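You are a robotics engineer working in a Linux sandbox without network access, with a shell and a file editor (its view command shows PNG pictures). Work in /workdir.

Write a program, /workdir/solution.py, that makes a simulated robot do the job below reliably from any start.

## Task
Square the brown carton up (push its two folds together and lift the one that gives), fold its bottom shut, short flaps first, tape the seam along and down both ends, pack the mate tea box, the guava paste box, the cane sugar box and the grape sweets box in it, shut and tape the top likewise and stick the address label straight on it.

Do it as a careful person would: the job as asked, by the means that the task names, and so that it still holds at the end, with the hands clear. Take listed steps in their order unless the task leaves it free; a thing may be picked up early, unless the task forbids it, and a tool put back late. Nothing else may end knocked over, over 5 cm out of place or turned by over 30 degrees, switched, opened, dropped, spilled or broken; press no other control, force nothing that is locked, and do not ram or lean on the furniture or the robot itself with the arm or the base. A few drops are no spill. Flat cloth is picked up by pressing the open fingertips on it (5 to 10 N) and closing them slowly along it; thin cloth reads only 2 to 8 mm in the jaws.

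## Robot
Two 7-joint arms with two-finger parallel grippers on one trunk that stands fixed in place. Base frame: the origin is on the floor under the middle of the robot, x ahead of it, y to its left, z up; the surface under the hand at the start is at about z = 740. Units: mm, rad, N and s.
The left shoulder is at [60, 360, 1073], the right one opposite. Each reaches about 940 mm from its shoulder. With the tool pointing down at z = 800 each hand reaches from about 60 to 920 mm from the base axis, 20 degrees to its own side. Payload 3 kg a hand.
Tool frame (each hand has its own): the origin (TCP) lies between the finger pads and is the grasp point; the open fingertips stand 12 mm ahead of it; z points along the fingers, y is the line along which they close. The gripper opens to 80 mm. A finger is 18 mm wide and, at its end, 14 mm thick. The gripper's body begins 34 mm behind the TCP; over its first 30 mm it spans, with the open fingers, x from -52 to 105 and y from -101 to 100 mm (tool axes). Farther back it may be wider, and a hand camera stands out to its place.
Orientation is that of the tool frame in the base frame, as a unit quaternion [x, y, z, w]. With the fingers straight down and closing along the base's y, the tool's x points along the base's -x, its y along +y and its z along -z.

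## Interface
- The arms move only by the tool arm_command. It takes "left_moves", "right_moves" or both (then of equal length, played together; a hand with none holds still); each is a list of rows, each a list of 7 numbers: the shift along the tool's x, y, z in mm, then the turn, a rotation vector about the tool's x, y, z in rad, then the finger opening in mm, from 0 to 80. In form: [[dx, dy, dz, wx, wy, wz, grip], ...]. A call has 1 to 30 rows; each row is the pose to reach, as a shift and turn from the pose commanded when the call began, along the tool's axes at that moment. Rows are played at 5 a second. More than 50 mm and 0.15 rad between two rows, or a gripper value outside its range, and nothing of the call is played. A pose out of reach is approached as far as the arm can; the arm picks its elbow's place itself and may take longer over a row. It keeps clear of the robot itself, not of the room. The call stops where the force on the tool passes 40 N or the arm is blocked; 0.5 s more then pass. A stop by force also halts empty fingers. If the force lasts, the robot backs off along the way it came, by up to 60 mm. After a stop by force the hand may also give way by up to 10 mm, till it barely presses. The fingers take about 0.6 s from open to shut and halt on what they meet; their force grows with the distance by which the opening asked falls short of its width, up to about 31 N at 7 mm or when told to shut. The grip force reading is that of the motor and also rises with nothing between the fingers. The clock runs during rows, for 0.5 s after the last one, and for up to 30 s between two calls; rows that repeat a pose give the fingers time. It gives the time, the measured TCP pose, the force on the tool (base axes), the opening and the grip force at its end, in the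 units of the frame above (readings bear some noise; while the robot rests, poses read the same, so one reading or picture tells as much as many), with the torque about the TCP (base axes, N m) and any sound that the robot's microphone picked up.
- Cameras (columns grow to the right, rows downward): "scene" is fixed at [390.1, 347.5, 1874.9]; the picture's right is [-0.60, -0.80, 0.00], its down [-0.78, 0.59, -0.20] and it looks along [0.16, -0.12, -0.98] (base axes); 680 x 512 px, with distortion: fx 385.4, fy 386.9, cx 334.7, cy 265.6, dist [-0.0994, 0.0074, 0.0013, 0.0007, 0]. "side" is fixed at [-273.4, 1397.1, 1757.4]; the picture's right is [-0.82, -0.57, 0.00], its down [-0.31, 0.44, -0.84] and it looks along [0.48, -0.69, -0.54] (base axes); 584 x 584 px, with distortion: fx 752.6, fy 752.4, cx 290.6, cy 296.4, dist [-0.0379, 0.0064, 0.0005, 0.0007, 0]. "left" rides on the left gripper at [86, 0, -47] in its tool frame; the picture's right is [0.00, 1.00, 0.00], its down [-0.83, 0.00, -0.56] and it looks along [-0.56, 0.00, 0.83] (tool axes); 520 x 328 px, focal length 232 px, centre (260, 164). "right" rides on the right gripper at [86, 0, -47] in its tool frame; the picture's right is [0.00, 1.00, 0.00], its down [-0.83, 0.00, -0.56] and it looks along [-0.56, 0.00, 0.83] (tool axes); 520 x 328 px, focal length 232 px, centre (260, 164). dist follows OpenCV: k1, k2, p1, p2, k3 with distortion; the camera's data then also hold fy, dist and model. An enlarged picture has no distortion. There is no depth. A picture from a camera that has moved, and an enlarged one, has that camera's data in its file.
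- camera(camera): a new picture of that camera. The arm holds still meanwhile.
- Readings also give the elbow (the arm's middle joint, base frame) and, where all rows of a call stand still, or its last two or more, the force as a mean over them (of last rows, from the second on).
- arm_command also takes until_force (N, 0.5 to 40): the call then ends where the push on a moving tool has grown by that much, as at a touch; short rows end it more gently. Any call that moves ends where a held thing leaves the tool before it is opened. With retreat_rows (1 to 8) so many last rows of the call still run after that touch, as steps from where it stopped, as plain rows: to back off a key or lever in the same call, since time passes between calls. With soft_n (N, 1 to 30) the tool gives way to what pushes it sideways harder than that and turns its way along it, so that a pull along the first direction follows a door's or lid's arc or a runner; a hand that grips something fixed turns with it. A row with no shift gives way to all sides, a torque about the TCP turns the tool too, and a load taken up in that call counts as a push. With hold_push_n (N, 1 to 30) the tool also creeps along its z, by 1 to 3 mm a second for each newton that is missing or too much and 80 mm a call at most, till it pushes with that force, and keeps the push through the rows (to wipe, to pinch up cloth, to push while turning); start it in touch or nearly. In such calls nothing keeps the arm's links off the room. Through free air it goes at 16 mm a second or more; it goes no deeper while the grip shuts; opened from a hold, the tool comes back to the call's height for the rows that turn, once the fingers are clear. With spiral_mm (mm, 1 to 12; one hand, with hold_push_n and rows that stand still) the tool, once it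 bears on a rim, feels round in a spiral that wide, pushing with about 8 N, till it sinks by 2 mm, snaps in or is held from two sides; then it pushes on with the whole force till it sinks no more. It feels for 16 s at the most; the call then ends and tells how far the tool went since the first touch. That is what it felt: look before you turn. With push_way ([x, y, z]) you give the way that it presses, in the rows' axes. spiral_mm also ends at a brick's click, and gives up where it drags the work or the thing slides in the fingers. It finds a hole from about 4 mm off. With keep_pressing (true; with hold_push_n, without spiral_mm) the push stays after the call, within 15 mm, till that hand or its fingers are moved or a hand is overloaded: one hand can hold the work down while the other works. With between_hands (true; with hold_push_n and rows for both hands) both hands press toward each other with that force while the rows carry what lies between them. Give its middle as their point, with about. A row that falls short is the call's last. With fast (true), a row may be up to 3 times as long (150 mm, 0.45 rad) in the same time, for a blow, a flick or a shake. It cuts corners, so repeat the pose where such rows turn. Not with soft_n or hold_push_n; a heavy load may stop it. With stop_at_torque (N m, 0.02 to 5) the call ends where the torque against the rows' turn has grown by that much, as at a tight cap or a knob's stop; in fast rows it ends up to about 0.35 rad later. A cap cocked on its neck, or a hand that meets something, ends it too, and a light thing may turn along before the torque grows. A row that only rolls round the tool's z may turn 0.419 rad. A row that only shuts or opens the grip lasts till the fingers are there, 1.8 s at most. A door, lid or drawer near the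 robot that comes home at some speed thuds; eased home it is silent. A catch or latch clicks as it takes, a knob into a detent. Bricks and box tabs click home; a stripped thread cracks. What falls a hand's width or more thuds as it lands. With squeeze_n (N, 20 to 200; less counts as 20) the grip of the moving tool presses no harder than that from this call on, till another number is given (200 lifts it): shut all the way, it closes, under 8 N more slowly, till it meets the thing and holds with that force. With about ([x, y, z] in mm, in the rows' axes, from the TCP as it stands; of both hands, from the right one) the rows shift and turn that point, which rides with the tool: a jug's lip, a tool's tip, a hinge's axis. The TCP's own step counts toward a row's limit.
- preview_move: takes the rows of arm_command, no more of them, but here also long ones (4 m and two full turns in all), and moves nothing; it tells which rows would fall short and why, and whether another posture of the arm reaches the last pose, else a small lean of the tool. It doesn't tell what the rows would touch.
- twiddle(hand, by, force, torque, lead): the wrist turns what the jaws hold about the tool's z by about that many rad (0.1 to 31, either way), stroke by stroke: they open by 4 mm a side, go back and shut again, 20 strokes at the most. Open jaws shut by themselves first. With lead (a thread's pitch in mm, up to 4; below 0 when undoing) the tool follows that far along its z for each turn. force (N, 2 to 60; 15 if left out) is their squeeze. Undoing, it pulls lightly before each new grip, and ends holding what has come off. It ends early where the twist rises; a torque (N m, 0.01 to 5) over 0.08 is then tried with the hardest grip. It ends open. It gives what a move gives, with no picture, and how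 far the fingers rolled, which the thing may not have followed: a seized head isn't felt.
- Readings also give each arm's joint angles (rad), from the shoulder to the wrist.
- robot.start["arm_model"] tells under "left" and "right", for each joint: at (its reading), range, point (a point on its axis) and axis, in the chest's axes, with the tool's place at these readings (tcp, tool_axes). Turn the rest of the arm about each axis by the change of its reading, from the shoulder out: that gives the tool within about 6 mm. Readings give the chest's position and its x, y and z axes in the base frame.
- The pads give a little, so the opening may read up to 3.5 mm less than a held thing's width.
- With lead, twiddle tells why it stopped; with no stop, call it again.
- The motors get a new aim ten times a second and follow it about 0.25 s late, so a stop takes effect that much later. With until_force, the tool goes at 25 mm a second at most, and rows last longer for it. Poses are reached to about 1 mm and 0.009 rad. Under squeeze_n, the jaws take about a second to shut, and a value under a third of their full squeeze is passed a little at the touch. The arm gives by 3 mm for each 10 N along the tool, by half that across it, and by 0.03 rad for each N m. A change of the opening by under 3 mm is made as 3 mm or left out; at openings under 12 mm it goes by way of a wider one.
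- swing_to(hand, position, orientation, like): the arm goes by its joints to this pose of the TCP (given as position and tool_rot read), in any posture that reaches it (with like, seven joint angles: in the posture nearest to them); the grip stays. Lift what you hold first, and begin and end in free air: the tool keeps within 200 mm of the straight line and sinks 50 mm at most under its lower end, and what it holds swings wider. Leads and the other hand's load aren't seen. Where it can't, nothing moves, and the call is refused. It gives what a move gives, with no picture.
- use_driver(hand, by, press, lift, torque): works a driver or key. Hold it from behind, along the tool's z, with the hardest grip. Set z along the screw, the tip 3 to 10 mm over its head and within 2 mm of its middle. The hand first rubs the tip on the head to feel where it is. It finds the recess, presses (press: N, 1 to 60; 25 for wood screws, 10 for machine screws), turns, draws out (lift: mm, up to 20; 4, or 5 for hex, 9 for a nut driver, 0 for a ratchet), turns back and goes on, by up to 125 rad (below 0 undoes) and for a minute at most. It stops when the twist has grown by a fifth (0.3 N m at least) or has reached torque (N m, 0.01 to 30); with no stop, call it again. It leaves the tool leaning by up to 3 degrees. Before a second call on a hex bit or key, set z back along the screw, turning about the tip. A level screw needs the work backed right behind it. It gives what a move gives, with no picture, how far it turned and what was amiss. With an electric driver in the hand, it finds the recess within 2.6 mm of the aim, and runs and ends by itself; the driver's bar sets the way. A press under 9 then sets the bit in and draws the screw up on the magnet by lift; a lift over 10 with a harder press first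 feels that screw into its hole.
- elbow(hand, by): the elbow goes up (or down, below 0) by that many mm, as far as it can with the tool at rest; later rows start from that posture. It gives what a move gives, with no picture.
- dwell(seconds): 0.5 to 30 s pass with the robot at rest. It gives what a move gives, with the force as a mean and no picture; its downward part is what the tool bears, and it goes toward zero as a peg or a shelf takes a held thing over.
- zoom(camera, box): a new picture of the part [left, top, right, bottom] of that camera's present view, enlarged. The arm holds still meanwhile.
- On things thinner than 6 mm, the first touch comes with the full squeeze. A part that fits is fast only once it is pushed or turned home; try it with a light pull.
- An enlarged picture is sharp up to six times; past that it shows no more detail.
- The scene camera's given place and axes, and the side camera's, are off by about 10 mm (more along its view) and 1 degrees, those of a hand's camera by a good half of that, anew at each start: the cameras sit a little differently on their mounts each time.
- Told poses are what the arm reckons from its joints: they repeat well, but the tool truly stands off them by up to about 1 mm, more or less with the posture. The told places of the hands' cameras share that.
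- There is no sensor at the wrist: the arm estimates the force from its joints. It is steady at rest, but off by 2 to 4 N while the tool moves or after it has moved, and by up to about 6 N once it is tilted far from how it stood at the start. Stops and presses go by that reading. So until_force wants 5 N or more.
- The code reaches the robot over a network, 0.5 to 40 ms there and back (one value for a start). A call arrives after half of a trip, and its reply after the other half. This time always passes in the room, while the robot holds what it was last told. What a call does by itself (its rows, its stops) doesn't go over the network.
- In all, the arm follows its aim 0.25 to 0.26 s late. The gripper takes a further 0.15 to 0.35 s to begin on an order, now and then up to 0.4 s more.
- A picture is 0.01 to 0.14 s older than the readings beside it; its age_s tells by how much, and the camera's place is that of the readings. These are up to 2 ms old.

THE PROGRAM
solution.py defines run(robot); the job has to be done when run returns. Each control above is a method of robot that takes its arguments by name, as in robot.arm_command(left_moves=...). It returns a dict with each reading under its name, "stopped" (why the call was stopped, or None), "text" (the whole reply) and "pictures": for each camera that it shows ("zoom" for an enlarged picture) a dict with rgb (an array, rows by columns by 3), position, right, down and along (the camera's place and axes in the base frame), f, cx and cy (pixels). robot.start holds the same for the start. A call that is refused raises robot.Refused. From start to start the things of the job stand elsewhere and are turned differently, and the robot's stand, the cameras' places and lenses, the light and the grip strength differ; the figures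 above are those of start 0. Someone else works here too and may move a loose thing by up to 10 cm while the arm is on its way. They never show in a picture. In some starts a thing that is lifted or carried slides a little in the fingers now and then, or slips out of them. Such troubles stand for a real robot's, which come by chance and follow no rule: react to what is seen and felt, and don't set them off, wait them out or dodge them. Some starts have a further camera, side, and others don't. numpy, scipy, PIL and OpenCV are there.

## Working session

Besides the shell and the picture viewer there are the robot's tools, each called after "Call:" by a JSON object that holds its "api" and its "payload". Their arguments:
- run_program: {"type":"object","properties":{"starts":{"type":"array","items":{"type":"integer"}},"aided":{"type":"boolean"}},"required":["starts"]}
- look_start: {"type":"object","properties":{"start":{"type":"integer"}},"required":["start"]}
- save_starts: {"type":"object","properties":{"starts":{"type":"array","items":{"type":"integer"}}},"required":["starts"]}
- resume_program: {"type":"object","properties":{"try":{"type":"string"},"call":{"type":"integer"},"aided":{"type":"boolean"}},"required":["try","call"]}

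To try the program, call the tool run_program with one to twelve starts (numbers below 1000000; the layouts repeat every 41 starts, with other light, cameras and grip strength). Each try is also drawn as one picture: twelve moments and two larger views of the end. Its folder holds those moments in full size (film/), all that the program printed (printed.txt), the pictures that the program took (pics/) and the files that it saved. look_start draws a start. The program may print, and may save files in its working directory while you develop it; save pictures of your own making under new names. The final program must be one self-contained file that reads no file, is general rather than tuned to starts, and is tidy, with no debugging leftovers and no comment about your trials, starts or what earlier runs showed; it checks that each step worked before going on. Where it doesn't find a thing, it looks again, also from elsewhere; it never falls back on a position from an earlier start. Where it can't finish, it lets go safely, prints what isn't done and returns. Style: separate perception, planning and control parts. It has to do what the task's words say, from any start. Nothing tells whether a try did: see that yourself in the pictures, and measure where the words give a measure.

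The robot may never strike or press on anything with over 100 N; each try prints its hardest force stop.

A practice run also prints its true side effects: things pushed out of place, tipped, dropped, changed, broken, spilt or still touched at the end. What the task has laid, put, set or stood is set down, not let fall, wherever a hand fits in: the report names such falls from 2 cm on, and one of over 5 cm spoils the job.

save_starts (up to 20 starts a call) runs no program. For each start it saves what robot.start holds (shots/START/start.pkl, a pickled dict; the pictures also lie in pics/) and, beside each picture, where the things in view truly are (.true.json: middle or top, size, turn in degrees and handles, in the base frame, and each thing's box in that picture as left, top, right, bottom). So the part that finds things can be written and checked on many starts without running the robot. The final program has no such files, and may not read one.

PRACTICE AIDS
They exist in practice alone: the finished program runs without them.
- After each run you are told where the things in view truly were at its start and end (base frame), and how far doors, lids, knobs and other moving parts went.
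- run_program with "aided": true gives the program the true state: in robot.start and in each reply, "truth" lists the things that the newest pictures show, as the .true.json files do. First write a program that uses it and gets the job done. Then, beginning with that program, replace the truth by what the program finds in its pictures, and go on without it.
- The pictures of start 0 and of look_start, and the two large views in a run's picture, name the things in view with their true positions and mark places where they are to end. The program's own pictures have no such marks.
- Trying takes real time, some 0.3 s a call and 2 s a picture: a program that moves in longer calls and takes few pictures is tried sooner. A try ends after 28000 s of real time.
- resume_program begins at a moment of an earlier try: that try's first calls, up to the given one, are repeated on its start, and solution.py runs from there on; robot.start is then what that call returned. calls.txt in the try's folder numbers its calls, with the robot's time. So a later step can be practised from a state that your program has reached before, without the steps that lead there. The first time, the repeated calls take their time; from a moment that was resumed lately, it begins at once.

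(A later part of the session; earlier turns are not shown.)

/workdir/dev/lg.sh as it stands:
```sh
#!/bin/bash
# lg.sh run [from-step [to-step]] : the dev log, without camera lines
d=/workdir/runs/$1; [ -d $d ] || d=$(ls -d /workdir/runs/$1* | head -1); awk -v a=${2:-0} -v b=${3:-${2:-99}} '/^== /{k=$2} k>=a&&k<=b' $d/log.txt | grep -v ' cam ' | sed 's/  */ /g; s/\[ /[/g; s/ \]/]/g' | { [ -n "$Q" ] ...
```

```bash
cd /workdir && sed -n 28,305p src/60_job.py
```

```text
class Lookout:
    """Takes the hands' cameras to where they see things, and keeps what is known about them."""

    FINDERS = {**{name: partial(find_box, name=name) for name in BOXES}, 'gun': find_gun, 'label': find_label}

    def __init__(self, arms, mover, room):
        self.arms, self.mover, self.room = arms, mover, room
        self.lenses = {hand: Lens() for hand in HANDS}
        self.carton = None
        self.views = []          # those in which the carton was last found
        self.doubts = {}

    def look(self, *hands):
        return [View(*self.arms.picture(hand), self.arms.width(hand), self.lenses[hand]) for hand in hands]

    def look_from(self, poses):
        self.mover.travel({hand: [pose] for hand, pose in poses.items()}, dict.fromkeys(poses, 80))
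        return self.look(*poses)

    def seek(self, what, finder, place, hands=HANDS):
        """Look at a place until a finder finds its thing, from other sides if need be; returns it and the views."""
        views = []
        for dx, dy, dz in ((0, 0, 0), (60, -90, 30), (-60, 90, 60)):
            x, y = np.clip(place[0] + dx, 520, 720), np.clip(place[1] + dy, -420, 420)
            views += self.look_from({hand: watching(hand, x, y, self.mover.height + dz) for hand in hands})
            found = finder(views)
            if found is not None:
                return found, views
        raise Setback(f'the {what} is not to be seen')

    def survey(self):
        self.mover.rise(*HANDS)
        views = []
        for poses in zip(*map(survey_poses, HANDS)):
            self.arms.move(dict(zip(HANDS, poses)), 240, 41, both(80), settle=1)
            views += self.look(*HANDS)
        for lens in self.lenses.values():
            learn_colour_cast([view for view in views if view.lens is lens])
        expect(learn_mounts(views, list(self.lenses.values())) > 60, 'the views share too little to check the cameras')
        self.carton = find_flat_carton(views) or self.seek('carton', find_flat_carton, (620, 0))[0]
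        for name, finder in self.FINDERS.items():
            pose = finder(views)
            side = 1 if name in BOXES else -1
            self.room.things[name] = self.seek(name, finder, (640, 250 * side))[0] if pose is None else pose
        self.room.top, self.room.relief = map_table(views, self.room.shapes() + self.carton.shape(), Room.CELL)

    def see_carton(self, *guesses, hands=HANDS):
        """Find the carton in one of some states; by default in the one in which it was last seen."""
        guesses = guesses or (self.carton,)
        self.mover.height = max(Mover.CRUISE, *(outline(guess.shape(), 2)[:, 2].max() + 165 for guess in guesses))
        finder = lambda views: find_carton(views, *guesses)
        self.carton, self.views = self.seek('carton', finder, guesses[0].frame[:2, 3], hands)
        return self.carton

    def see_thing(self, name, hand):
        """Find a loose thing; one that lies far from where it was is looked at again from there."""
        for _ in range(2):
            last = self.room.things[name]
            place = outline(placed(last, own_shape(name)), 2).mean(0)[:2] - (20, 90 * SIDE[hand])
            self.room.things[name], _ = self.seek(name, self.FINDERS[name], place, [hand])
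            if apart(last, self.room.things[name])[0] < 50:
                break
        return self.room.things[name]

    def see_inside(self):
        x, y = self.carton.frame[:2, 3]
        view, _ = self.look_from({'left': peering_pose(self.carton, self.mover.height),
                                  'right': watching('right', x, y - 170, self.mover.height)})
        view.adapt(inside_points(self.carton))
        return [view]

    def confirm_carton(self, *hands, tolerance=7):
        carton, found = fit_carton(self.look(*hands), self.carton, (8, 5, 3))
        self._confirm('carton', self.carton.frame, carton.frame, found, tolerance)

    def confirm_thing(self, name, hand, colour, shape):
        expected = self.room.things[name]
        pose, found = locate(self.look(hand), colour, shape, expected[2, 3], place_of(expected), (20, 14, 8, 5, 3, 3))
        self._confirm(name, expected, pose, found, 7)

    def _confirm(self, name, expected, seen, found, tolerance):
        """Object to a thing that a last close look misses, unless a second search has found it there again."""
        doubted = self.doubts.pop(name, None)
        if found.support > 0.4 and apart(seen, expected)[0] < tolerance:
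            return
        if doubted is None or apart(doubted, expected)[0] > 4:
            self.doubts[name] = expected
            raise Setback(f'the {name} seems to have been moved')


class Job:
    """The steps of the job. Each can be tried again after a setback, and checks what it has done."""

    def __init__(self, robot):
        self.arms, self.room = Arms(robot), Room()
        self.mover = Mover(self.arms, self.room)
        self.eyes = Lookout(self.arms, self.mover, self.room)
        self.spot = None                 # where the carton stands for the work
        self.outcomes = []               # the states in which the present step may leave the carton
        self.gun_home = None             # while the gun is out: where it belongs
        self.gun_pitch = None            # and how steeply it was lifted
        self.box_home = None             # while a box is in the hand: its name and where it was grasped
        self.lifted = set()              # the boxes that have been in the hand
        self.first_end = -1              # the end of the carton at which the first box lies
        self.stack = CARTON_FLOOR        # the height of what lies in the carton's middle
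        self.label_side = None           # while the label is in the hand: the side of that hand's camera

    @property
    def carton(self):
        return self.eyes.carton

    def steps(self):
        def closing(end):
            return [(f'shutting the {end}', self.shut), (f'taping the {end}', self.tape),
                    ('putting the tape gun back', self.tidy_gun)]

        return [('finding the things', self.survey), ('squaring the carton', self.square),
                ('standing the carton on its top', self.stand_up), *closing('bottom'),
                ('laying the carton down', self.tip_over), ('standing the carton on its bottom', self.stand_up),
                ('opening the top', self.spread),
                *[(f'packing the {name}', partial(self.pack, name)) for name in BOXES],
                *closing('top'), ('sticking the label on', self.label)]

    def attempt(self, name, step):
        """Try a step till it works; returns whether it has."""
        self.outcomes = []
        for tries in range(5):
            try:
                if tries:
                    self.take_stock()
                step()
                return True
            except Setback as setback:
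                print(f'{name}: {setback}')
                self.stand_back()
        return False

    def stand_back(self):
        for hand in HANDS:
            with suppress(Setback):
                self.arms.work({hand: raised(self.arms.aim[hand], 40)})
                self.mover.rise(hand)

    def empty_hands(self):
        self.put_gun_back()
        self.put_box_back()

    def take_stock(self):
        self.empty_hands()
        if self.carton is not None:
            self.eyes.see_carton(self.carton, *self.outcomes, hands=['left'] if self.label_side else HANDS)

    def survey(self):
        self.eyes.survey()
        self.spot = plan_spot(self.room)

    # ---- the carton

    def square(self):
        if self.carton.skew > -25:
            return
        plan = plan_squaring(self.eyes.see_carton(), self.room)
        if plan.clearance(self.room) < 0 and self.carton.skew == FLAT:
            self.drag(plan_drag(self.carton, self.room))
            plan = plan_squaring(self.carton, self.room)
        self.mover.travel({hand: plan.path(hand) for hand in HANDS}, both(plan.OPENING))
        self.eyes.confirm_carton(*HANDS)
        self.outcomes = [plan.result(skew) for skew in (-10, -30, -50, -70)]
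        with on_setback(self.mover.part):
            self.push_folds(plan)
        expect(self.eyes.see_carton(*self.outcomes, self.carton).skew > -25, 'the carton has not stayed open')

    def push_folds(self, plan):
        arms = self.arms
        arms.move(plan.hover(5), speed=60)
        arms.work(plan.hover(0), speed=6, settle=1)
        rest = arms.force(plan.leading) - arms.force(plan.trailing)

        def correction(wanted):
            line = unit(arms.aim[plan.leading][:3, 3] - arms.aim[plan.trailing][:3, 3])
            return 0.45 * (wanted - (arms.force(plan.leading) - arms.force(plan.trailing) - rest) @ line / 2)

        press = 0.0
        while self.carton.skew == FLAT and correction(31) > 0.7:
            press += min(correction(31), 5.5)
            expect(press < 24, 'the fingers have missed the folds')
            arms.work(plan.poses(*plan.beginning, press), speed=8, settle=1)
        for *stage, push in plan.stages:
            press += np.clip(correction(push), -6, 2) if push else 0
            arms.work(plan.poses(*stage, press), settle=1)
        arms.wait(5)
        arms.work(together([plan.poses(*stage, press) for stage in plan.RETURN] + plan.leaving(press)))

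    def drag(self, shift):
        """Slide the flat carton under the fingertips of one hand."""
        arms, hand = self.arms, 'left' if self.carton.frame[1, 3] > 0 else 'right'
        over = fingertips(pointing_down(90 * SIDE[hand]), (*self.carton.frame[:2, 3], TABLE + 16))
        self.mover.travel({hand: [raised(over, 40), shifted(over, shift)]}, {hand: 80})
        self.eyes.confirm_carton(hand)
        arms.move({hand: over})
        arms.work({hand: at_height(over, TABLE + TIP + 2 * BOARD - 3.5)}, speed=15, settle=1)
        arms.work({hand: shifted(arms.aim[hand], shift)})
        arms.work({hand: raised(arms.aim[hand], 30)})
        self.eyes.see_carton(self.carton.moved(*shift))

    def stands_at_spot(self):
        distance, angle = apart(self.carton.ground, planar(*self.spot))
        return self.carton.standing and distance < 30 and angle < 8

    def stand_up(self):
        if self.stands_at_spot():
            return
        arms = self.arms
        plan = plan_stand_up(self.carton, self.spot, self.room, self.mover.models)
        hand, ready = plan.hand, backed(plan.grasp, 55)

        def let_go():
            arms.grip({hand: 30}, settle=2)
            arms.work({hand: backed(arms.aim[hand], 50)}, speed=80)

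        self.mover.park(HANDS[hand == 'left'])
        self.mover.travel({hand: [ready, plan.grasp] + plan.path}, {hand: 50})
        self.eyes.confirm_carton(*HANDS, tolerance=12)
        self.outcomes = [plan.goal]
        with on_setback(let_go):
            arms.move({hand: plan.grasp}, speed=50, settle=1)
            arms.grip({hand: 0}, squeeze_n=200)
            with on_setback(lambda: arms.width(hand) > 1 and self.mover.retreat(hand, [plan.grasp] + plan.path)):
                arms.work({hand: plan.path[:-1]}, speed=90, spin=25)
                arms.work({hand: plan.path[-1]}, speed=25, settle=1)
        let_go()
        self.eyes.see_carton(*self.outcomes, self.carton)
        expect(self.stands_at_spot(), 'the carton is not standing in its place')

    def shut(self):
        self.fold_short_flaps()
        self.fold_long_flaps()

    def fold_short_flaps(self):
        arms, carton = self.arms, self.carton
        first = min(*carton.flaps[2:], 0)
        folding = [short_flap_poses(carton, angle) for angle in (first, *range(15, 151, 15))]
        ready = short_flap_poses(carton, first, 25)
        self.mover.travel(together([ready] + folding[::3]), both(0))
        self.eyes.confirm_carton(*HANDS)
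        self.outcomes = [replace(carton, skew=0.0, flaps=(*carton.flaps[:2], 88, 88))]
        arms.move(short_flap_poses(carton, first, 4), speed=60)
        arms.work(together(folding), speed=32)
        arms.wait(10)
        arms.work(together(folding[:5:-1] + [short_flap_poses(carton, 78, 25)]), speed=45)
        self.eyes.see_carton(*self.outcomes)

    def fold_long_flaps(self):
        arms, carton = self.arms, self.carton
        first = min(*carton.flaps[:2], 0) - 1
        angles = [first, *(angle for angle in (-40, -25, -10) if angle > first), 10, 20, 30, 50, 70, 88]
        folding = [long_flap_poses(carton, angle) for angle in angles]
        self.mover.travel(together([long_flap_poses(carton, first, 10)] + folding[::2]), both(80))
        self.eyes.confirm_carton(*HANDS)
        self.outcomes = [replace(carton, flaps=(angle, angle, 90, 90)) for angle in (first / 2, 0)]
        expect(not arms.move(together(folding), until_force=20, speed=35), 'the long flaps jam on the short ones')
        arms.wait(4)
        arms.work(together([long_flap_poses(carton, 60, 4), long_flap_poses(carton, 30, 8)]), speed=60)
        self.eyes.see_carton(replace(carton, flaps=(50, 50, 90, 90)))

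    def hold_carton(self, along, lean):
        """Press both long flaps down with the left hand."""
        poses = [holding_pose(self.carton, along, lean, height) for height in (62, 4, -3)]
        self.mover.travel({'left': poses}, {'left': HOLDING_OPENING})
        self.arms.work({'left': poses[1]})
        self.arms.work({'left': poses[2]}, speed=15, settle=1)

    def release_carton(self):
        self.arms.work({'left': raised(self.arms.aim['left'], 70)}, speed=60)
        self.mover.park('left')

    def tip_over(self):
        if not self.carton.standing:
```

```bash
cd /workdir && Q=1 W=260 dev/lg.sh 066_start15/ 9 9 | head -45; echo; W=250 dev/lg.sh 066_start7/ 9 12 | grep -E "grip_gently|take_box|SETB|bring|locate|MOVED"
```

```text
== 9 packing the mate tea box (after call 218)
#220 355s look_from/travel L[500 359 1130] F[-1.1 -0.1 0.6] w80 q[-0.7 -0.5 0.6 2.3 0.2 1.2 -1.8] | C[654 -24 802] y-94 t90 w91 bb=90 bt=-54 fb=90 ft=-54 lb=92 rb=93 
 locate other [454.4 259.9 5.7] score 0.60 sup 0.64/101 mate tea box err[1.4 0.9] -0.3
#222 358s swing/swing swing_to L[460 261 1130] F[2.4 1.6 0.8] w80 q[0.8 -0.7 -0.4 2.7 -0.7 0.9 -2.3] | C[654 -24 802] y-94 t90 w91 bb=90 bt=-54 fb=90 ft=-54 lb=92 rb=93 
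#223 359s take_box/travel L[460 261 1130] F[2.4 1.5 0.8] w80 q[0.8 -0.7 -0.4 2.7 -0.7 0.9 -2.3] | C[654 -24 802] y-94 t90 w91 bb=90 bt=-54 fb=90 ft=-54 lb=92 rb=93 
#224 362s take_box/travel L[460 260 830] F[1.6 1.6 0.2] w80 q[0.4 0.2 -0.3 2.5 -2.2 0.1 -0.7] | C[654 -24 802] y-94 t90 w91 bb=90 bt=-54 fb=90 ft=-54 lb=91 rb=93 
 locate other [453.4 259.2 5.1] score 0.00 sup 0.51/239 mate tea box err[0.4 0.2] -0.9
#226 364s pack/take_box L[461 259 792] F[3.1 1.3 2.6] w80 | C[654 -24 802] y-94 t90 w91 bb=90 bt=-54 fb=90 ft=-54 lb=91 rb=93 stopped in row 2 (left hand): the force on the tool changed by as much as was asked; the commanded pose now lies on the row's line, as
 SETBACK the fingers do not get round the mate tea box
#227 366s _run_module_as_main/stand_back L[460 260 832] F[1.1 1.6 -1.2] w80 | C[654 -24 802] y-94 t90 w91 bb=90 bt=-54 fb=90 ft=-54 lb=91 rb=93 
#228 368s stand_back/rise L[460 257 1130] F[0.2 2.1 -0.4] w80 | C[654 -24 802] y-94 t90 w91 bb=90 bt=-54 fb=90 ft=-54 lb=91 rb=93 
 sync left [-1.1 -2.3 -0.4] 0.6
#229 370s _run_module_as_main/stand_back R[555 -206 1171] F[-1.3 -1.4 -1.2] w80 | C[654 -24 802] y-94 t90 w91 bb=90 bt=-54 fb=90 ft=-54 lb=91 rb=93 
#232 373s look_from/travel L[558 173 1130] F[-0.6 -0.1 -0.7] w80 q[0.7 -0.1 -0.3 2. -0.1 1.3 -1.1] R[557 -207 1130] F[0.7 0.1 -0.6] w80 q[0.5 -0.1 -0.2 2. -0.1 1.2 -1.2] | C[654 -24 802] y-94 t90 w91 bb=90 bt=-54 fb=90 ft=-54 lb=91 rb=93 
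 carton [577.8 -17.3 -4.1] skew -0.3 [-50.2 -55.7 2.7 1.5] sup 0.86/1303 moved [0.2 -0.7 -0.] err[0.4 0.8 0.3] -0.1 | C[654 -24 802] y-94 t90 w91 bb=90 bt=-54 fb=90 ft=-54 lb=91 rb=93
== 9 packing the mate tea box (after call 234)
#236 375s look_from/travel L[501 360 1130] F[1.4 -1.4 0.1] w80 q[0.6 -0.4 -0.5 2.3 -0.3 1.2 -1.4] | C[654 -24 802] y-94 t90 w91 bb=90 bt=-54 fb=90 ft=-54 lb=91 rb=93 
 locate other [481.5 190.9 6.6] score 0.58 sup 0.91/152 mate tea box err[1.5 0.9] 0.6
#239 376s look_from/travel L[500 290 1130] F[0. 0.3 0.9] w80 q[0.6 -0.4 -0.4 2.3 -0.2 1.2 -1.2] | C[654 -24 802] y-94 t90 w91 bb=90 bt=-54 fb=90 ft=-54 lb=91 rb=93 
 locate other [481.7 191. 8.] score 0.59 sup 0.88/139 mate tea box err[1.7 1.] 2.0
#242 380s take_box/travel L[488 192 1130] F[1.9 1.2 0.2] w80 q[0.9 -0.5 -0.4 2.5 -0.6 0.8 -2.2] | C[654 -24 802] y-94 t90 w91 bb=90 bt=-54 fb=90 ft=-54 lb=91 rb=93 
#243 382s take_box/travel L[488 191 831] F[1.5 2. 1.8] w80 q[0.7 0.3 -0.4 2.5 -1.7 0.1 -1.] | C[640 -49 852] y-103 t111 w91 bb=90 bt=-69 fb=90 ft=-53 lb=91 rb=93 
 locate other [480.9 189.7 6.2] score 0.00 sup 0.48/222 mate tea box err[0.9 -0.3] 0.2
#245 385s pack/take_box L[488 192 775] F[0. 1.8 0.2] w80 | C[599 -81 899] y-119 t142 w91 bb=90 bt=-57 fb=90 ft=-53 lb=91 rb=93 
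#246 386s grip_gently/grip L[487 192 775] F[0.1 1.5 0.2] w59 | C[599 -81 900] y-119 t142 w91 bb=90 bt=-56 fb=90 ft=-53 lb=91 rb=93 f0.1
#247 388s grip_gently/grip L[488 192 774] F[0.3 1.1 0.5] w55 | C[597 -80 900] y-120 t142 w91 bb=90 bt=-56 fb=90 ft=-53 lb=91 rb=93 f8.6
#248 389s pack/take_box L[488 192 820] F[0.7 0.6 -1.4] w55 | C[649 -110 869] y-120 t119 w91 bb=90 bt=-56 fb=90 ft=-53 lb=91 rb=93 
#250 396s put_in/bring L[560 -16 1013] F[-0.7 0.3 0.] w55 q[0.8 0.6 -0.3 1.4 0.4 1.6 0.4] | C[693 -135 802] y-120 t90 w91 bb=90 bt=-53 fb=90 ft=-53 lb=91 rb=93 
#251 397s put_in/reach_down L[560 -16 923] F[-0.5 1.1 0.4] w55 | C[691 -134 806] y-120 t91 w91 bb=90 bt=-59 fb=90 ft=-53 lb=91 rb=93 
#252 398s reach_down/raise_elbow elbow L[560 -16 923] F[-0.3 0.9 -0.2] w55 q[0.8 0.7 -0.3 1.5 0.4 1.5 0.3] | C[691 -134 806] y-120 t91 w91 bb=90 bt=-59 fb=90 ft=-53 lb=91 rb=93 left hand out of reach, approached as far as the arm can: row 1
#253 399s put_in/reach_down L[560 -16 908] F[-0.6 0.2 1.2] w55 | C[684 -130 822] y-120 t98 w91 bb=90 bt=-58 fb=90 ft=-53 lb=91 rb=93 stopped in row 5 (left hand): the force on the tool changed by as much as was asked; the commanded pose now lies on the row's l
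#254 403s on_setback/retreat L[560 -15 1013] F[-1.4 -0.4 0.3] w55 | C[692 -135 802] y-120 t90 w91 bb=90 bt=-54 fb=90 ft=-53 lb=91 rb=93 
 SETBACK the mate tea box does not go down into the carton
#255 404s _run_module_as_main/stand_back L[560 -15 1053] F[-0.2 -0.4 -1.2] w55 | C[692 -135 802] y-120 t90 w91 bb=90 bt=-54 fb=90 ft=-53 lb=91 rb=93 
#256 405s stand_back/rise L[561 -15 1131] F[-1.4 -0.4 -0.9] w55 | C[692 -135 802] y-120 t90 w91 bb=90 bt=-54 fb=90 ft=-53 lb=91 rb=93 
#257 407s _run_module_as_main/stand_back R[557 -207 1170] F[-0.6 -1.6 -1.6] w80 | C[692 -135 802] y-120 t90 w91 bb=90 bt=-54 fb=90 ft=-53 lb=91 rb=93 
#259 412s put_box_back/travel L[487 193 1130] F[1.2 0.5 -2.5] w55 q[0.9 -0.5 -0.4 2.5 -0.7 0.9 -2.1] | C[692 -135 802] y-120 t90 w91 bb=90 bt=-54 fb=90 ft=-53 lb=91 rb=93 
#260 414s put_box_back/travel L[486 191 799] F[1.7 1.7 -0.9] w55 q[0.7 0.4 -0.4 2.4 -2. 0.1 -0.7] | C[692 -135 802] y-120 t90 w91 bb=90 bt=-54 fb=90 ft=-53 lb=91 rb=93 
#261 416s empty_hands/put_box_back L[486 191 775] F[1. 1.3 3.] w55 | C[692 -135 802] y-120 t90 w91 bb=90 bt=-54 fb=90 ft=-53 lb=91 rb=93 
#262 417s put_box_back/grip L[486 191 774] F[0.6 0.6 0.5] w80 | C[692 -135 802] y-120 t90 w91 bb=90 bt=-54 fb=90 ft=-53 lb=91 rb=93 
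#263 420s travel/rise L[487 193 1130] F[1.1 2.9 -0.4] w80 R[557 -207 1170] F[-0.2 -1.1 -0.2] w80 | C[692 -135 802] y-120 t90 w91 bb=90 bt=-54 fb=90 ft=-53 lb=91 rb=93 
#266 423s look_from/travel L[559 174 1129] F[-1.1 0.9 -0.4] w80 q[0.8 -0.1 -0.4 2. -0.1 1.2 -1.1] R[558 -208 1130] F[1. -1.1 -1.5] w80 q[0.5 -0.1 -0.2 2. -0.1 1.2 -1.2] | C[692 -135 802] y-120 t90 w91 bb=90 bt=-54 fb=90 ft=-53 lb=91 rb=93 
 carton [578.2 -25.8 3.2] skew -0.3 [-48.2 -35.3 2.7 2.] sup 0.10/137 moved [0.3 -8.5 7.3] err[-37.1 113.1 0.3] 33.2 | C[692 -135 802] y-120 t90 w91 bb=90 bt=-54 fb=90 ft=-53 lb=91 rb=92
 carton [585. -421.6 9.4] skew -0.3 [-50.3 -55.7 2.7 1.5] sup 0.14/82 moved [9. 22.4 -6.6] err[-31.2 -274.5 0.3] 39.4 | C[692 -135 802] y-120 t90 w91 bb=90 bt=-54 fb=90 ft=-53 lb=91 rb=92
#271 425s look_from/travel L[618 84 1159] F[0. 0.7 -1.1] w80 q[0.9 0.2 -0.5 1.6 0.1 1.4 -1.1] R[617 -298 1160] F[-0.2 -0.2 -0.6] w80 q[0.4 -0. -0.3 1.8 -0.1 1.3 -1.4] | C[692 -135 802] y-120 t90 w91 bb=90 bt=-54 fb=90 ft=-53 lb=91 rb=92 

 locate other [541.6 169.3 4.] score 0.57 sup 0.79/113 mate tea box err[-0.4 0.3] -1.0
#235 380s take_box/travel L[547 170 1130] F[-0.9 0. 0.] w80 | C[651 -94 802] y-101 t90 w91 bb=90 bt=-54 fb=90 ft=-54 lb=90 rb=91 
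#236 383s take_box/travel L[547 170 830] F[-0.3 0.6 0.7] w80 | C[651 -94 802] y-101 t90 w91 bb=90 bt=-54 fb=90 ft=-54 lb=90 rb=91 
 locate other [542.3 169.6 5.1] score 0.00 sup 0.64/287 mate tea box err[0.3 0.6] 0.1
#238 386s pack/take_box L[548 170 775] F[-0.3 0. 0.5] w80 | C[651 -94 802] y-101 t90 w91 bb=90 bt=-54 fb=90 ft=-54 lb=90 rb=91 
#239 387s grip_gently/grip L[548 170 775] F[-0.3 0.1 0.5] w60 | C[651 -94 802] y-101 t90 w91 bb=90 bt=-54 fb=90 ft=-54 lb=90 rb=91 f0.1
#240 389s grip_gently/grip L[548 170 775] F[-0.3 -0.1 0.6] w55 | C[651 -94 802] y-101 t90 w91 bb=90 bt=-54 fb=90 ft=-54 lb=90 rb=91 f8.3
#241 390s pack/take_box L[548 170 820] F[-0.2 0.8 -1.7] w55 | C[651 -94 802] y-101 t90 w91 bb=90 bt=-54 fb=90 ft=-54 lb=90 rb=91 
 MOVED mate tea box [542.0, 170.0, 804.0] [582.0, 137.0, 759.0] 24.0
#243 393s put_in/bring L[595 146 1007] F[-0.4 0.3 0.4] w52 | C[651 -94 802] y-101 t90 w91 bb=90 bt=-54 fb=90 ft=-54 lb=90 rb=91 stopped in row 10 (left hand): the held thing left the tool; the commanded pose is now the measured one heard: thud
 SETBACK stopped in row 10 (left hand): the held thing left the tool; the commanded pose is now the measured one
 locate other [581.7 137. 24.5] score 0.58 sup 0.97/139 mate tea box err[-0.3 -0.] 0.5
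 locate other [582.2 137.1 24.5] score 0.59 sup 0.93/155 mate tea box err[0.2 0.1] 0.5
#264 410s take_box/travel L[577 135 1130] F[0. -0.3 0.3] w80 | C[651 -94 802] y-101 t90 w91 bb=90 bt=-54 fb=90 ft=-54 lb=90 rb=91 
#265 412s take_box/travel L[577 134 829] F[-0.7 -1.5 -0.5] w80 | C[651 -94 802] y-101 t90 w91 bb=90 bt=-54 fb=90 ft=-54 lb=90 rb=91 
 locate other [582.7 136. 25.1] score 0.00 sup 0.52/235 mate tea box err[0.7 -1.] 1.1
#267 415s pack/take_box L[577 135 775] F[0.5 -1.1 0.6] w80 | C[651 -94 802] y-101 t90 w91 bb=90 bt=-54 fb=90 ft=-54 lb=90 rb=91 
#268 417s grip_gently/grip L[576 135 775] F[0.4 -1.1 0.6] w60 | C[651 -94 802] y-101 t90 w91 bb=90 bt=-54 fb=90 ft=-54 lb=90 rb=91 f0.0
#269 419s grip_gently/grip L[576 135 775] F[0.4 -1.1 0.6] w55 | C[651 -94 802] y-101 t90 w91 bb=90 bt=-54 fb=90 ft=-54 lb=90 rb=91 f8.8
#270 420s pack/take_box L[576 135 816] F[0.4 -0.4 0.] w53 | C[651 -94 802] y-101 t90 w91 bb=90 bt=-54 fb=90 ft=-54 lb=90 rb=91 stopped in row 4 (left hand): the held thing left the tool; the commanded pose is now the measured one
 SETBACK stopped in row 4 (left hand): the held thing left the tool; the commanded pose is now the measured one
 locate other [582.3 137.5 24.2] score 0.59 sup 0.91/151 mate tea box err[0.3 0.5] 0.2
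#288 438s take_box/travel L[577 136 1130] F[-0.4 0.3 0.] w80 | C[651 -94 802] y-101 t90 w91 bb=90 bt=-54 fb=90 ft=-54 lb=90 rb=91 
#289 440s take_box/travel L[576 135 830] F[-1.3 -0.3 -0.7] w80 | C[651 -94 802] y-101 t90 w91 bb=90 bt=-54 fb=90 ft=-54 lb=90 rb=91 
 locate other [583.2 136.2 24.9] score 0.00 sup 0.56/253 mate tea box err[1.2 -0.8] 0.9
#291 443s pack/take_box L[577 135 775] F[0.8 0.5 0.1] w80 | C[651 -94 802] y-101 t90 w91 bb=90 bt=-54 fb=90 ft=-54 lb=90 rb=91 
#292 445s grip_gently/grip L[577 135 775] F[0.8 0.5 0.] w59 | C[651 -94 802] y-101 t90 w91 bb=90 bt=-54 fb=90 ft=-54 lb=90 rb=91 f0.1
#293 447s grip_gently/grip L[577 135 775] F[1. 0.5 -0.1] w55 | C[651 -94 802] y-101 t90 w91 bb=90 bt=-54 fb=90 ft=-54 lb=90 rb=91 f7.5
#294 448s pack/take_box L[576 135 820] F[-0.2 -1.2 -0.4] w55 | C[651 -94 802] y-101 t90 w91 bb=90 bt=-54 fb=90 ft=-54 lb=90 rb=91 
#296 451s put_in/bring L[557 -74 1013] F[0.5 -1.1 -1.2] w55 | C[651 -94 802] y-101 t90 w91 bb=90 bt=-54 fb=90 ft=-54 lb=90 rb=91 
 locate green and white [542.8 -154.2 166.8] score 0.64 sup 0.75/111 mate tea box err[-0.2 -0.2] -0.2
 locate green and white [542.8 -154.2 166.8] score 0.64 sup 0.75/111 mate tea box err[-0.2 -0.2] -0.2
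 locate other [535.6 276. 3.4] score 0.70 sup 0.97/133 guava paste box err[-0.4 -0.] 0.4
#327 494s take_box/travel L[543 276 1129] F[-0.7 1.3 1.4] w80 | C[648 -94 802] y-101 t90 w91 bb=90 bt=-54 fb=90 ft=-53 lb=90 rb=90 
#328 496s take_box/travel L[542 276 826] F[-1. 0.1 0.6] w80 | C[648 -94 802] y-101 t90 w91 bb=90 bt=-54 fb=90 ft=-53 lb=90 rb=90 
 locate other [537. 276.3 3.6] score 0.00 sup 0.70/306 guava paste box err[1. 0.3] 0.6
#330 499s pack/take_box L[542 276 771] F[0.1 0.5 0.2] w80 | C[648 -94 802] y-101 t90 w91 bb=90 bt=-54 fb=90 ft=-53 lb=90 rb=90 
#331 501s grip_gently/grip L[542 276 771] F[0.1 0.5 0.2] w59 | C[648 -94 802] y-101 t90 w91 bb=90 bt=-54 fb=90 ft=-53 lb=90 rb=90 f0.0
#332 502s grip_gently/grip L[542 276 771] F[0.2 0.6 0.3] w53 | C[648 -94 802] y-101 t90 w91 bb=90 bt=-54 fb=90 ft=-53 lb=90 rb=90 f8.3
#333 504s pack/take_box L[542 276 810] F[-0.5 1. -0.1] w51 | C[648 -94 802] y-101 t90 w91 bb=90 bt=-54 fb=90 ft=-53 lb=90 rb=90 stopped in row 4 (left hand): the held thing left the tool; the commanded pose is now the measured one
 SETBACK stopped in row 4 (left hand): the held thing left the tool; the commanded pose is now the measured one
 locate other [535.6 275.4 182.3] score 0.69 sup 0.87/120 guava paste box err[-0.4 -0.6] -0.7
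#351 521s take_box/travel L[541 276 1130] F[0.1 0.7 -1.1] w80 | C[648 -94 802] y-101 t90 w91 bb=90 bt=-54 fb=90 ft=-53 lb=90 rb=90 
#352 524s take_box/travel L[541 275 826] F[-1.3 0.3 0.1] w80 | C[648 -94 802] y-101 t90 w91 bb=90 bt=-54 fb=90 ft=-53 lb=90 rb=90 
 locate other [536.8 275.7 -176.3] score 0.00 sup 0.76/333 guava paste box err[0.8 -0.3] 0.7
#354 527s pack/take_box L[542 275 772] F[-1.1 0.6 -0.1] w80 | C[648 -94 802] y-101 t90 w91 bb=90 bt=-54 fb=90 ft=-53 lb=90 rb=90 
#355 529s grip_gently/grip L[542 275 772] F[-1.1 0.6 -0.1] w56 | C[648 -94 802] y-101 t90 w91 bb=90 bt=-54 fb=90 ft=-53 lb=90 rb=90 f0.1
#356 531s grip_gently/grip L[542 275 772] F[-0.7 0.8 -0.1] w53 | C[648 -94 802] y-101 t90 w91 bb=90 bt=-54 fb=90 ft=-53 lb=90 rb=90 f5.9
#357 532s pack/take_box L[541 275 816] F[-0.5 1. -2.2] w53 | C[648 -94 802] y-101 t90 w91 bb=90 bt=-54 fb=90 ft=-53 lb=90 rb=90 
#359 536s put_in/bring L[645 187 998] F[0.2 0.9 -2.2] w53 | C[648 -94 802] y-101 t90 w91 bb=90 bt=-54 fb=90 ft=-53 lb=90 rb=90 
#360 540s put_in/bring L[553 -74 1014] F[0.2 -1.2 -1.4] w53 | C[648 -94 802] y-101 t90 w91 bb=90 bt=-54 fb=90 ft=-53 lb=90 rb=90 
 locate red and white [559.1 -66.9 168.7] score 0.52 sup 0.90/138 guava paste box err[-0.9 -0.9] -0.3
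 locate other [725.8 163.9 163.3] score 0.80 sup 0.97/122 cane sugar box err[-0.2 -0.1] 0.3
#383 570s take_box/travel L[731 162 1130] F[-1.1 0.9 0.1] w80 | C[647 -93 802] y-101 t90 w91 bb=90 bt=-54 fb=90 ft=-53 lb=90 rb=90 
#384 572s take_box/travel L[731 162 823] F[0.1 0.2 0.7] w80 | C[647 -93 802] y-101 t90 w91 bb=90 bt=-54 fb=90 ft=-53 lb=90 rb=90 
 locate other [725.7 164.3 163.2] score 0.00 sup 0.77/320 cane sugar box err[-0.3 0.3] 0.2
#386 575s pack/take_box L[731 162 768] F[-0.6 -0.2 0.5] w80 | C[647 -93 802] y-101 t90 w91 bb=90 bt=-54 fb=90 ft=-53 lb=90 rb=90 
#387 577s grip_gently/grip L[731 162 768] F[-0.6 -0.1 0.4] w55 | C[647 -93 802] y-101 t90 w91 bb=90 bt=-54 fb=90 ft=-53 lb=90 rb=90 f0.0
#388 578s grip_gently/grip L[731 162 768] F[-1. -0.1 0.5] w52 | C[647 -93 802] y-101 t90 w91 bb=90 bt=-54 fb=90 ft=-53 lb=90 rb=90 f8.4
#389 580s pack/take_box L[732 162 812] F[-0.6 1.3 -1.5] w52 | C[647 -93 802] y-101 t90 w91 bb=90 bt=-54 fb=90 ft=-53 lb=90 rb=90 
#391 584s put_in/bring L[702 77 1004] F[-1. -0.3 -2.1] w52 | C[647 -93 802] y-101 t90 w91 bb=90 bt=-54 fb=90 ft=-53 lb=90 rb=90 
#392 588s put_in/bring L[552 -73 1014] F[0.1 -1.1 -1.1] w52 | C[647 -93 802] y-101 t90 w91 bb=90 bt=-54 fb=90 ft=-53 lb=90 rb=90 
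 locate yellow and white [560.1 -70. -3.8] score 0.57 sup 0.58/92 guava paste box err[0.1 -4.] 7.2
 locate other [678.8 281.6 137.8] score 0.52 sup 0.78/100 grape sweets box err[-0.2 -0.4] 0.8
#415 620s take_box/travel L[683 278 1130] F[-0.3 -0.1 0.] w80 | C[647 -93 802] y-101 t90 w91 bb=90 bt=-54 fb=90 ft=-53 lb=90 rb=90 
#416 622s take_box/travel L[683 278 824] F[-1.1 0.1 -0.6] w80 | C[647 -93 802] y-101 t90 w91 bb=90 bt=-54 fb=90 ft=-53 lb=90 rb=90 
 locate other [680.6 281.2 137.3] score 0.00 sup 0.59/247 grape sweets box err[1.6 -0.8] 0.3
#418 625s pack/take_box L[683 278 769] F[-0.8 0.4 0.3] w80 | C[647 -93 802] y-101 t90 w91 bb=90 bt=-54 fb=90 ft=-53 lb=90 rb=90 
#419 626s grip_gently/grip L[683 278 769] F[-0.8 0.5 0.4] w52 | C[647 -93 802] y-101 t90 w91 bb=90 bt=-54 fb=90 ft=-53 lb=90 rb=90 f0.1
#420 628s grip_gently/grip L[683 278 769] F[-0.6 0.5 0.3] w49 | C[647 -93 802] y-101 t90 w91 bb=90 bt=-54 fb=90 ft=-53 lb=90 rb=90 f7.5
#421 629s pack/take_box L[683 278 810] F[-0.1 0.7 -0.6] w47 | C[647 -93 802] y-101 t90 w91 bb=90 bt=-54 fb=90 ft=-53 lb=90 rb=90 stopped in row 4 (left hand): the held thing left the tool; the commanded pose is now the measured one
 SETBACK stopped in row 4 (left hand): the held thing left the tool; the commanded pose is now the measured one
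```

```bash
cd /workdir && cat src/40_planning.py; sed -n '/^def box_grasps/,$p' src/42_moves.py | head -5; grep -n "^def \|^class " src/42_moves.py src/20_shapes.py src/10_geometry.py; grep -E "left the tool" runs/063_*/log.txt | cut -c1-140
```

```text
# ======================================================================== planning

def distance_to(shape, points):
    """A lower bound of each point's distance from a shape; negative inside it."""
    nearest = np.full(len(points), np.inf)
    for lower, upper in shape:
        axis, sides = upper[0] - lower[0], np.roll(lower, -1, 0) - lower
        normals = np.vstack([np.cross(sides, axis), axis, -axis])
        anchors = np.vstack([lower, upper[0], lower[0]])
        normals *= np.sign(np.sum(normals * (anchors - (lower + upper).mean(0) / 2), 1))[:, None]
        normals /= np.linalg.norm(normals, axis=1)[:, None]
        nearest = np.minimum(nearest, np.max(points @ normals.T - np.sum(normals * anchors, 1), axis=1))
    return nearest


def hand_points(poses, opening):
    points = np.vstack([outline(finger_shape(opening), 4), outline(hand_body_shape(), 7)])
    return np.vstack([carry(pose, points) for pose in poses])


class Room:
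    """The table and what stands on it, the carton aside."""

    CELL = 5.0

    def __init__(self):
        self.things = {}
        self.top = self.relief = None

    def shapes(self, without=()):
        return [prism for name, pose in self.things.items() if name not in without
                for prism in placed(pose, own_shape(name))]

    def _cells(self, image, points):
        return lookup(image.astype(np.float32), (points[:, 1::-1] - AREA[::-1, 0]) / self.CELL)

    def on_table(self, points):
        return self._cells(self.top, points) > 0.5

    def gaps(self, points, without=(), more=()):
        gaps = distance_to(self.shapes(without) + list(more), points)
        if self.relief is not None:
            relief = self._cells(cv2.dilate(self.relief, np.ones((3, 3))), points)
            gaps = np.minimum(gaps, np.where(relief > 1, 0.6 * (points[:, 2] - TABLE - relief), np.inf))
        return gaps

    def clearance(self, points, without=(), more=()):
        return self.gaps(points, without, more).min()


def densified(poses, step=70.0, angle=25.0):
    dense = [poses[0]]
    for a, b in zip(poses, poses[1:]):
        count = int(np.max(apart(a, b) / vec(step, angle))) + 1
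        dense += [blend(a, b, (i + 1) / count) for i in range(count)]
    return dense


class Arm:
    """The kinematics of one arm."""

    # Postures to begin a search from: fingers down, toward the other hand, and ahead in two ways.
    SEEDS = ((0.2, 0.3, 0, 1.9, 0, 1), (0.4, 0.4, -0.3, 2.1, 1.4, 1.3),
             (1.1, 0.6, 0, 2.1, -2, 1.4), (0.4, 0, 0.1, 2.5, -2.6, 1))

    def __init__(self, model, chest, side):
        self.side = side
        self.at, self.limits = np.array(model['at']), np.array(model['range'])
        self.points = carry(chest, model['point'])
        self.axes = np.array([chest[:3, :3] @ unit(axis) for axis in model['axis']])
        self.tool = chest @ frame(Rotation.from_matrix(np.transpose(model['tool_axes'])).as_matrix(), model['tcp'])

    def forward(self, joints):
        """The tool's pose, and each joint's axis and a point on it."""
        rotation, offset = np.eye(3), np.zeros(3)
        axes, points = np.empty((2, 7, 3))
        for i, angle in enumerate(joints - self.at):
            axes[i], points[i] = rotation @ self.axes[i], rotation @ self.points[i] + offset
            rotation = rotation @ cv2.Rodrigues(self.axes[i] * angle)[0]
            offset = points[i] - rotation @ self.points[i]
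        return frame(rotation, offset) @ self.tool, axes, points

    def solve(self, goal, joints):
        """Joint angles near the given ones that reach a pose, or None."""
        middle, half = self.limits.mean(1), np.ptp(self.limits, axis=1) / 2
        for step in range(50):
            tool, axes, points = self.forward(joints)
            error = np.r_[(goal[:3, 3] - tool[:3, 3]) / 300, cv2.Rodrigues(goal[:3, :3] @ tool[:3, :3].T)[0].ravel()]
            if step > 3 and np.abs(error).max() < 0.003:
                return joints
            jacobian = np.vstack([np.cross(axes, tool[:3, 3] - points).T / 300, axes.T])
            used = (joints - middle) / half
            freedom = jacobian.T * np.clip(8 * (1 - np.abs(used)), 0.03, 1)[:, None]
            undo = freedom @ np.linalg.inv(jacobian @ freedom + 5e-4 * np.eye(6))
            ease = -0.12 * used ** 7 * (step < 25)
            change = undo @ (error - jacobian @ ease) + ease
            joints = np.clip(joints + change * min(1, 0.4 / (np.abs(change).max() + 1e-9)), *self.limits.T)
        return None

    def follow(self, poses, joints):
        """The joint angles along a path, or None if the arm cannot stay on it."""
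        track = []
        for pose in densified(poses):
            joints = self.solve(pose, joints)
            if joints is None or track and np.abs(joints - track[-1]).max() > 1.2:
                return None
            track.append(joints)
        return np.array(track)

    def arc(self, ends, postures):
        """The poses between two ends as the joints turn evenly, in postures near the given ones; [] if there are none."""
        first, last = (self.solve(pose, joints) for pose, joints in zip(ends, postures))
        if first is None or last is None:
            return []
        count = 2 + int(np.abs(last - first).max() / 0.35)
        return [ends[0], *(self.forward(joints)[0] for joints in np.linspace(first, last, count + 1)[1:-1]), ends[1]]

    def comfort(self, track, room, more=()):
        """High when the joints keep off their ends, the elbow is up and out, the links clear and the shoulder untwisted."""
        if track is None:
            return -np.inf
        spare = min((track - self.limits[:, 0]).min(), (self.limits[:, 1] - track).min(), track[:, 3].min() - 0.5)
        points = np.array([self.forward(joints)[2] for joints in track])
        elbow, wrist, last = points[:, 3], points[:, 5], points[:, 6]
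        links = np.vstack([elbow, (elbow + wrist) / 2, wrist, last])
        gap = min(room.clearance(links, more=more), links[:, 2].min() - TABLE) - 55
        return (min(spare, 0.3) + min(gap, 25) / 100 + (elbow[:, 2].min() - 1300) / 2000
                + min((self.side * elbow[:, 1]).min() - 250, 0) / 700 + min(1.3 - np.abs(track[:, [0, 2]]).max(), 0) / 4)

    def best_track(self, poses, room, more=()):
        """The most comfortable way to follow a path: its comfort and its joint angles."""
        starts = []
        for seed, roll in itertools.product(self.SEEDS, (-2.4, -0.8, 0.8)):
            joints = self.solve(poses[0], vec(*seed, roll))
            if joints is not None and all(np.abs(joints - other).max() > 0.5 for other in starts):
                starts.append(joints)
        tracks = [self.follow(poses, joints) for joints in starts] + [None]
        return max(((self.comfort(track, room, more), track) for track in tracks), key=lambda pair: pair[0])


def fingertips(rotation, point):
    """The tool pose that has the middle of its fingertips at a point."""
    return frame(rotation, point - TIP * rotation[:, 2])


def touching(rotation, point, normal, opening, gap=0.0):
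    """The tool pose whose fingertips stand over a point and, with their nearest corner, at its plane."""
    half = opening / 2 + FINGER[1]
    nearest = np.min(corners((FINGER[0], 2 * half, 0)) @ rotation.T @ normal)
    return fingertips(rotation, point + normal * (gap - nearest))


def watching(hand, x, y, z):
    """A pose from which a hand's camera looks at a place from that hand's own side."""
    return frame(pointing_down(90 * SIDE[hand], -4), (x - 20, y + 190 * SIDE[hand], z))


def survey_poses(hand):
    stations = ((540, 340, 180, -10), (600, 400, 90, -15), (640, 300, 20, -20), (600, 320, 90, -40), (580, 200, 90, -4))
    return [frame(pointing_down(SIDE[hand] * heading, lean), (x, SIDE[hand] * y, 1130)) for x, y, heading, lean in stations]


def box_grasps(name, pose, rolls=(0,)):
    """The grasps across a box, with the hand leaning away from its camera.

    A hand that is rolled to one side reaches farther; the box then comes round between the closing fingers.
    """
src/42_moves.py:1:class Squaring:
src/42_moves.py:58:def plan_squaring(carton, room):
src/42_moves.py:64:def plan_drag(carton, room):
src/42_moves.py:82:def carried(carton, goal, room, steps=8):
src/42_moves.py:98:class Carry:
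src/42_moves.py:105:def plan_stand_up(carton, spot, room, arms):
src/42_moves.py:131:def short_flap_poses(carton, angle, gap=0.0):
src/42_moves.py:149:def long_flap_poses(carton, angle, gap=0.0):
src/42_moves.py:166:def spreading_poses(carton, angle, gap=0.0):
src/42_moves.py:180:def holding_pose(carton, along, lean, height):
src/42_moves.py:185:def gun_grasp(gun, room, more=()):
src/42_moves.py:191:def lifting_path(gun, pitch=30.0, gap=1.0):
src/42_moves.py:203:def gun_angles(kind, strength):
src/42_moves.py:210:def taping_pose(carton, along, height, slant):
src/42_moves.py:218:def taping_course(carton):
src/42_moves.py:226:class Tipping:
src/42_moves.py:254:def box_grasps(name, pose, rolls=(0,)):
src/42_moves.py:265:def plan_box_pick(name, room, carton, arm):
src/42_moves.py:282:def box_in_hand(box, grasp):
src/42_moves.py:289:def inside_pose(carton, roll, z):
src/42_moves.py:295:def reaching_path(carton, roll, z):
src/42_moves.py:302:def packing_path(carton, name, in_hand, roll, floor):
src/42_moves.py:308:def nudging_path(carton, end):
src/42_moves.py:314:def peering_pose(carton, z):
src/42_moves.py:324:def label_rotation(camera):
src/42_moves.py:329:def peeling_path(label, camera):
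src/42_moves.py:343:def laying_path(carton, camera):
src/42_moves.py:351:def taping_yaw(y):
src/42_moves.py:356:def plan_spot(room):
src/20_shapes.py:34:def block(size, centre=(0, 0, 0)):
src/20_shapes.py:39:def span(x, y, z):
src/20_shapes.py:45:def drum(radius, height, centre, sides=16):
src/20_shapes.py:51:def placed(pose, shape):
src/20_shapes.py:55:def edge_points(prism, count):
src/20_shapes.py:63:def outline(shape, count=5):
src/20_shapes.py:67:def gun_shape():
src/20_shapes.py:72:def gun_red_shape():
src/20_shapes.py:76:def feeder_shape():
src/20_shapes.py:80:def own_shape(name):
src/20_shapes.py:85:def finger_shape(opening):
src/20_shapes.py:96:def hand_body_shape():
src/20_shapes.py:103:class Carton:
src/20_shapes.py:150:def standing_carton(x, y, yaw, shut_below, flaps=OPEN):
src/20_shapes.py:155:def lying_carton(x, y, yaw, skew=0.0, shut_behind=False):
src/10_geometry.py:6:def vec(*values):
src/10_geometry.py:10:def unit(v):
src/10_geometry.py:14:def sin(degrees):
src/10_geometry.py:18:def cos(degrees):
src/10_geometry.py:22:def wrap(degrees, period=360.0):
src/10_geometry.py:26:def azimuth(v):
src/10_geometry.py:30:def turn(axis, degrees):
src/10_geometry.py:35:def frame(rotation=None, origin=(0, 0, 0)):
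src/10_geometry.py:43:def planar(x, y, yaw, z=0.0):
src/10_geometry.py:47:def yaw_of(pose):
src/10_geometry.py:51:def inverse(pose):
src/10_geometry.py:55:def carry(pose, points):
src/10_geometry.py:60:def shifted(pose, by):
src/10_geometry.py:64:def raised(pose, by):
src/10_geometry.py:68:def at_height(pose, z):
src/10_geometry.py:72:def backed(pose, by):
src/10_geometry.py:77:def rotation_vector(matrix):
src/10_geometry.py:81:def blend(a, b, share):
src/10_geometry.py:86:def apart(a, b):
src/10_geometry.py:92:def grid(xs, ys, zs):
src/10_geometry.py:96:def corners(size):
src/10_geometry.py:100:def pointing_down(heading, lean=0.0, roll=0.0):
runs/063_start7/log.txt:#337 530s put_in/bring L[730 161 822] F[0.4 0.2 0.3] w25 q[-0.1  0.7  0.3  1.9 -0.8  0.2 -2.5] | C[649 -91 802] y-10
runs/063_start7/log.txt:   SETBACK stopped in row 1 (left hand): the held thing left the tool; the commanded pose is now the measured one
runs/063_start7/log.txt:#390 608s pack/take_box L[683 277 813] F[-0.4  0.8  1.2] w32 | C[649 -91 802] y-101 t90 w88 bb=90 bt=-54 fb=90 ft=-5
runs/063_start7/log.txt:   SETBACK stopped in row 4 (left hand): the held thing left the tool; the commanded pose is now the measured one
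```

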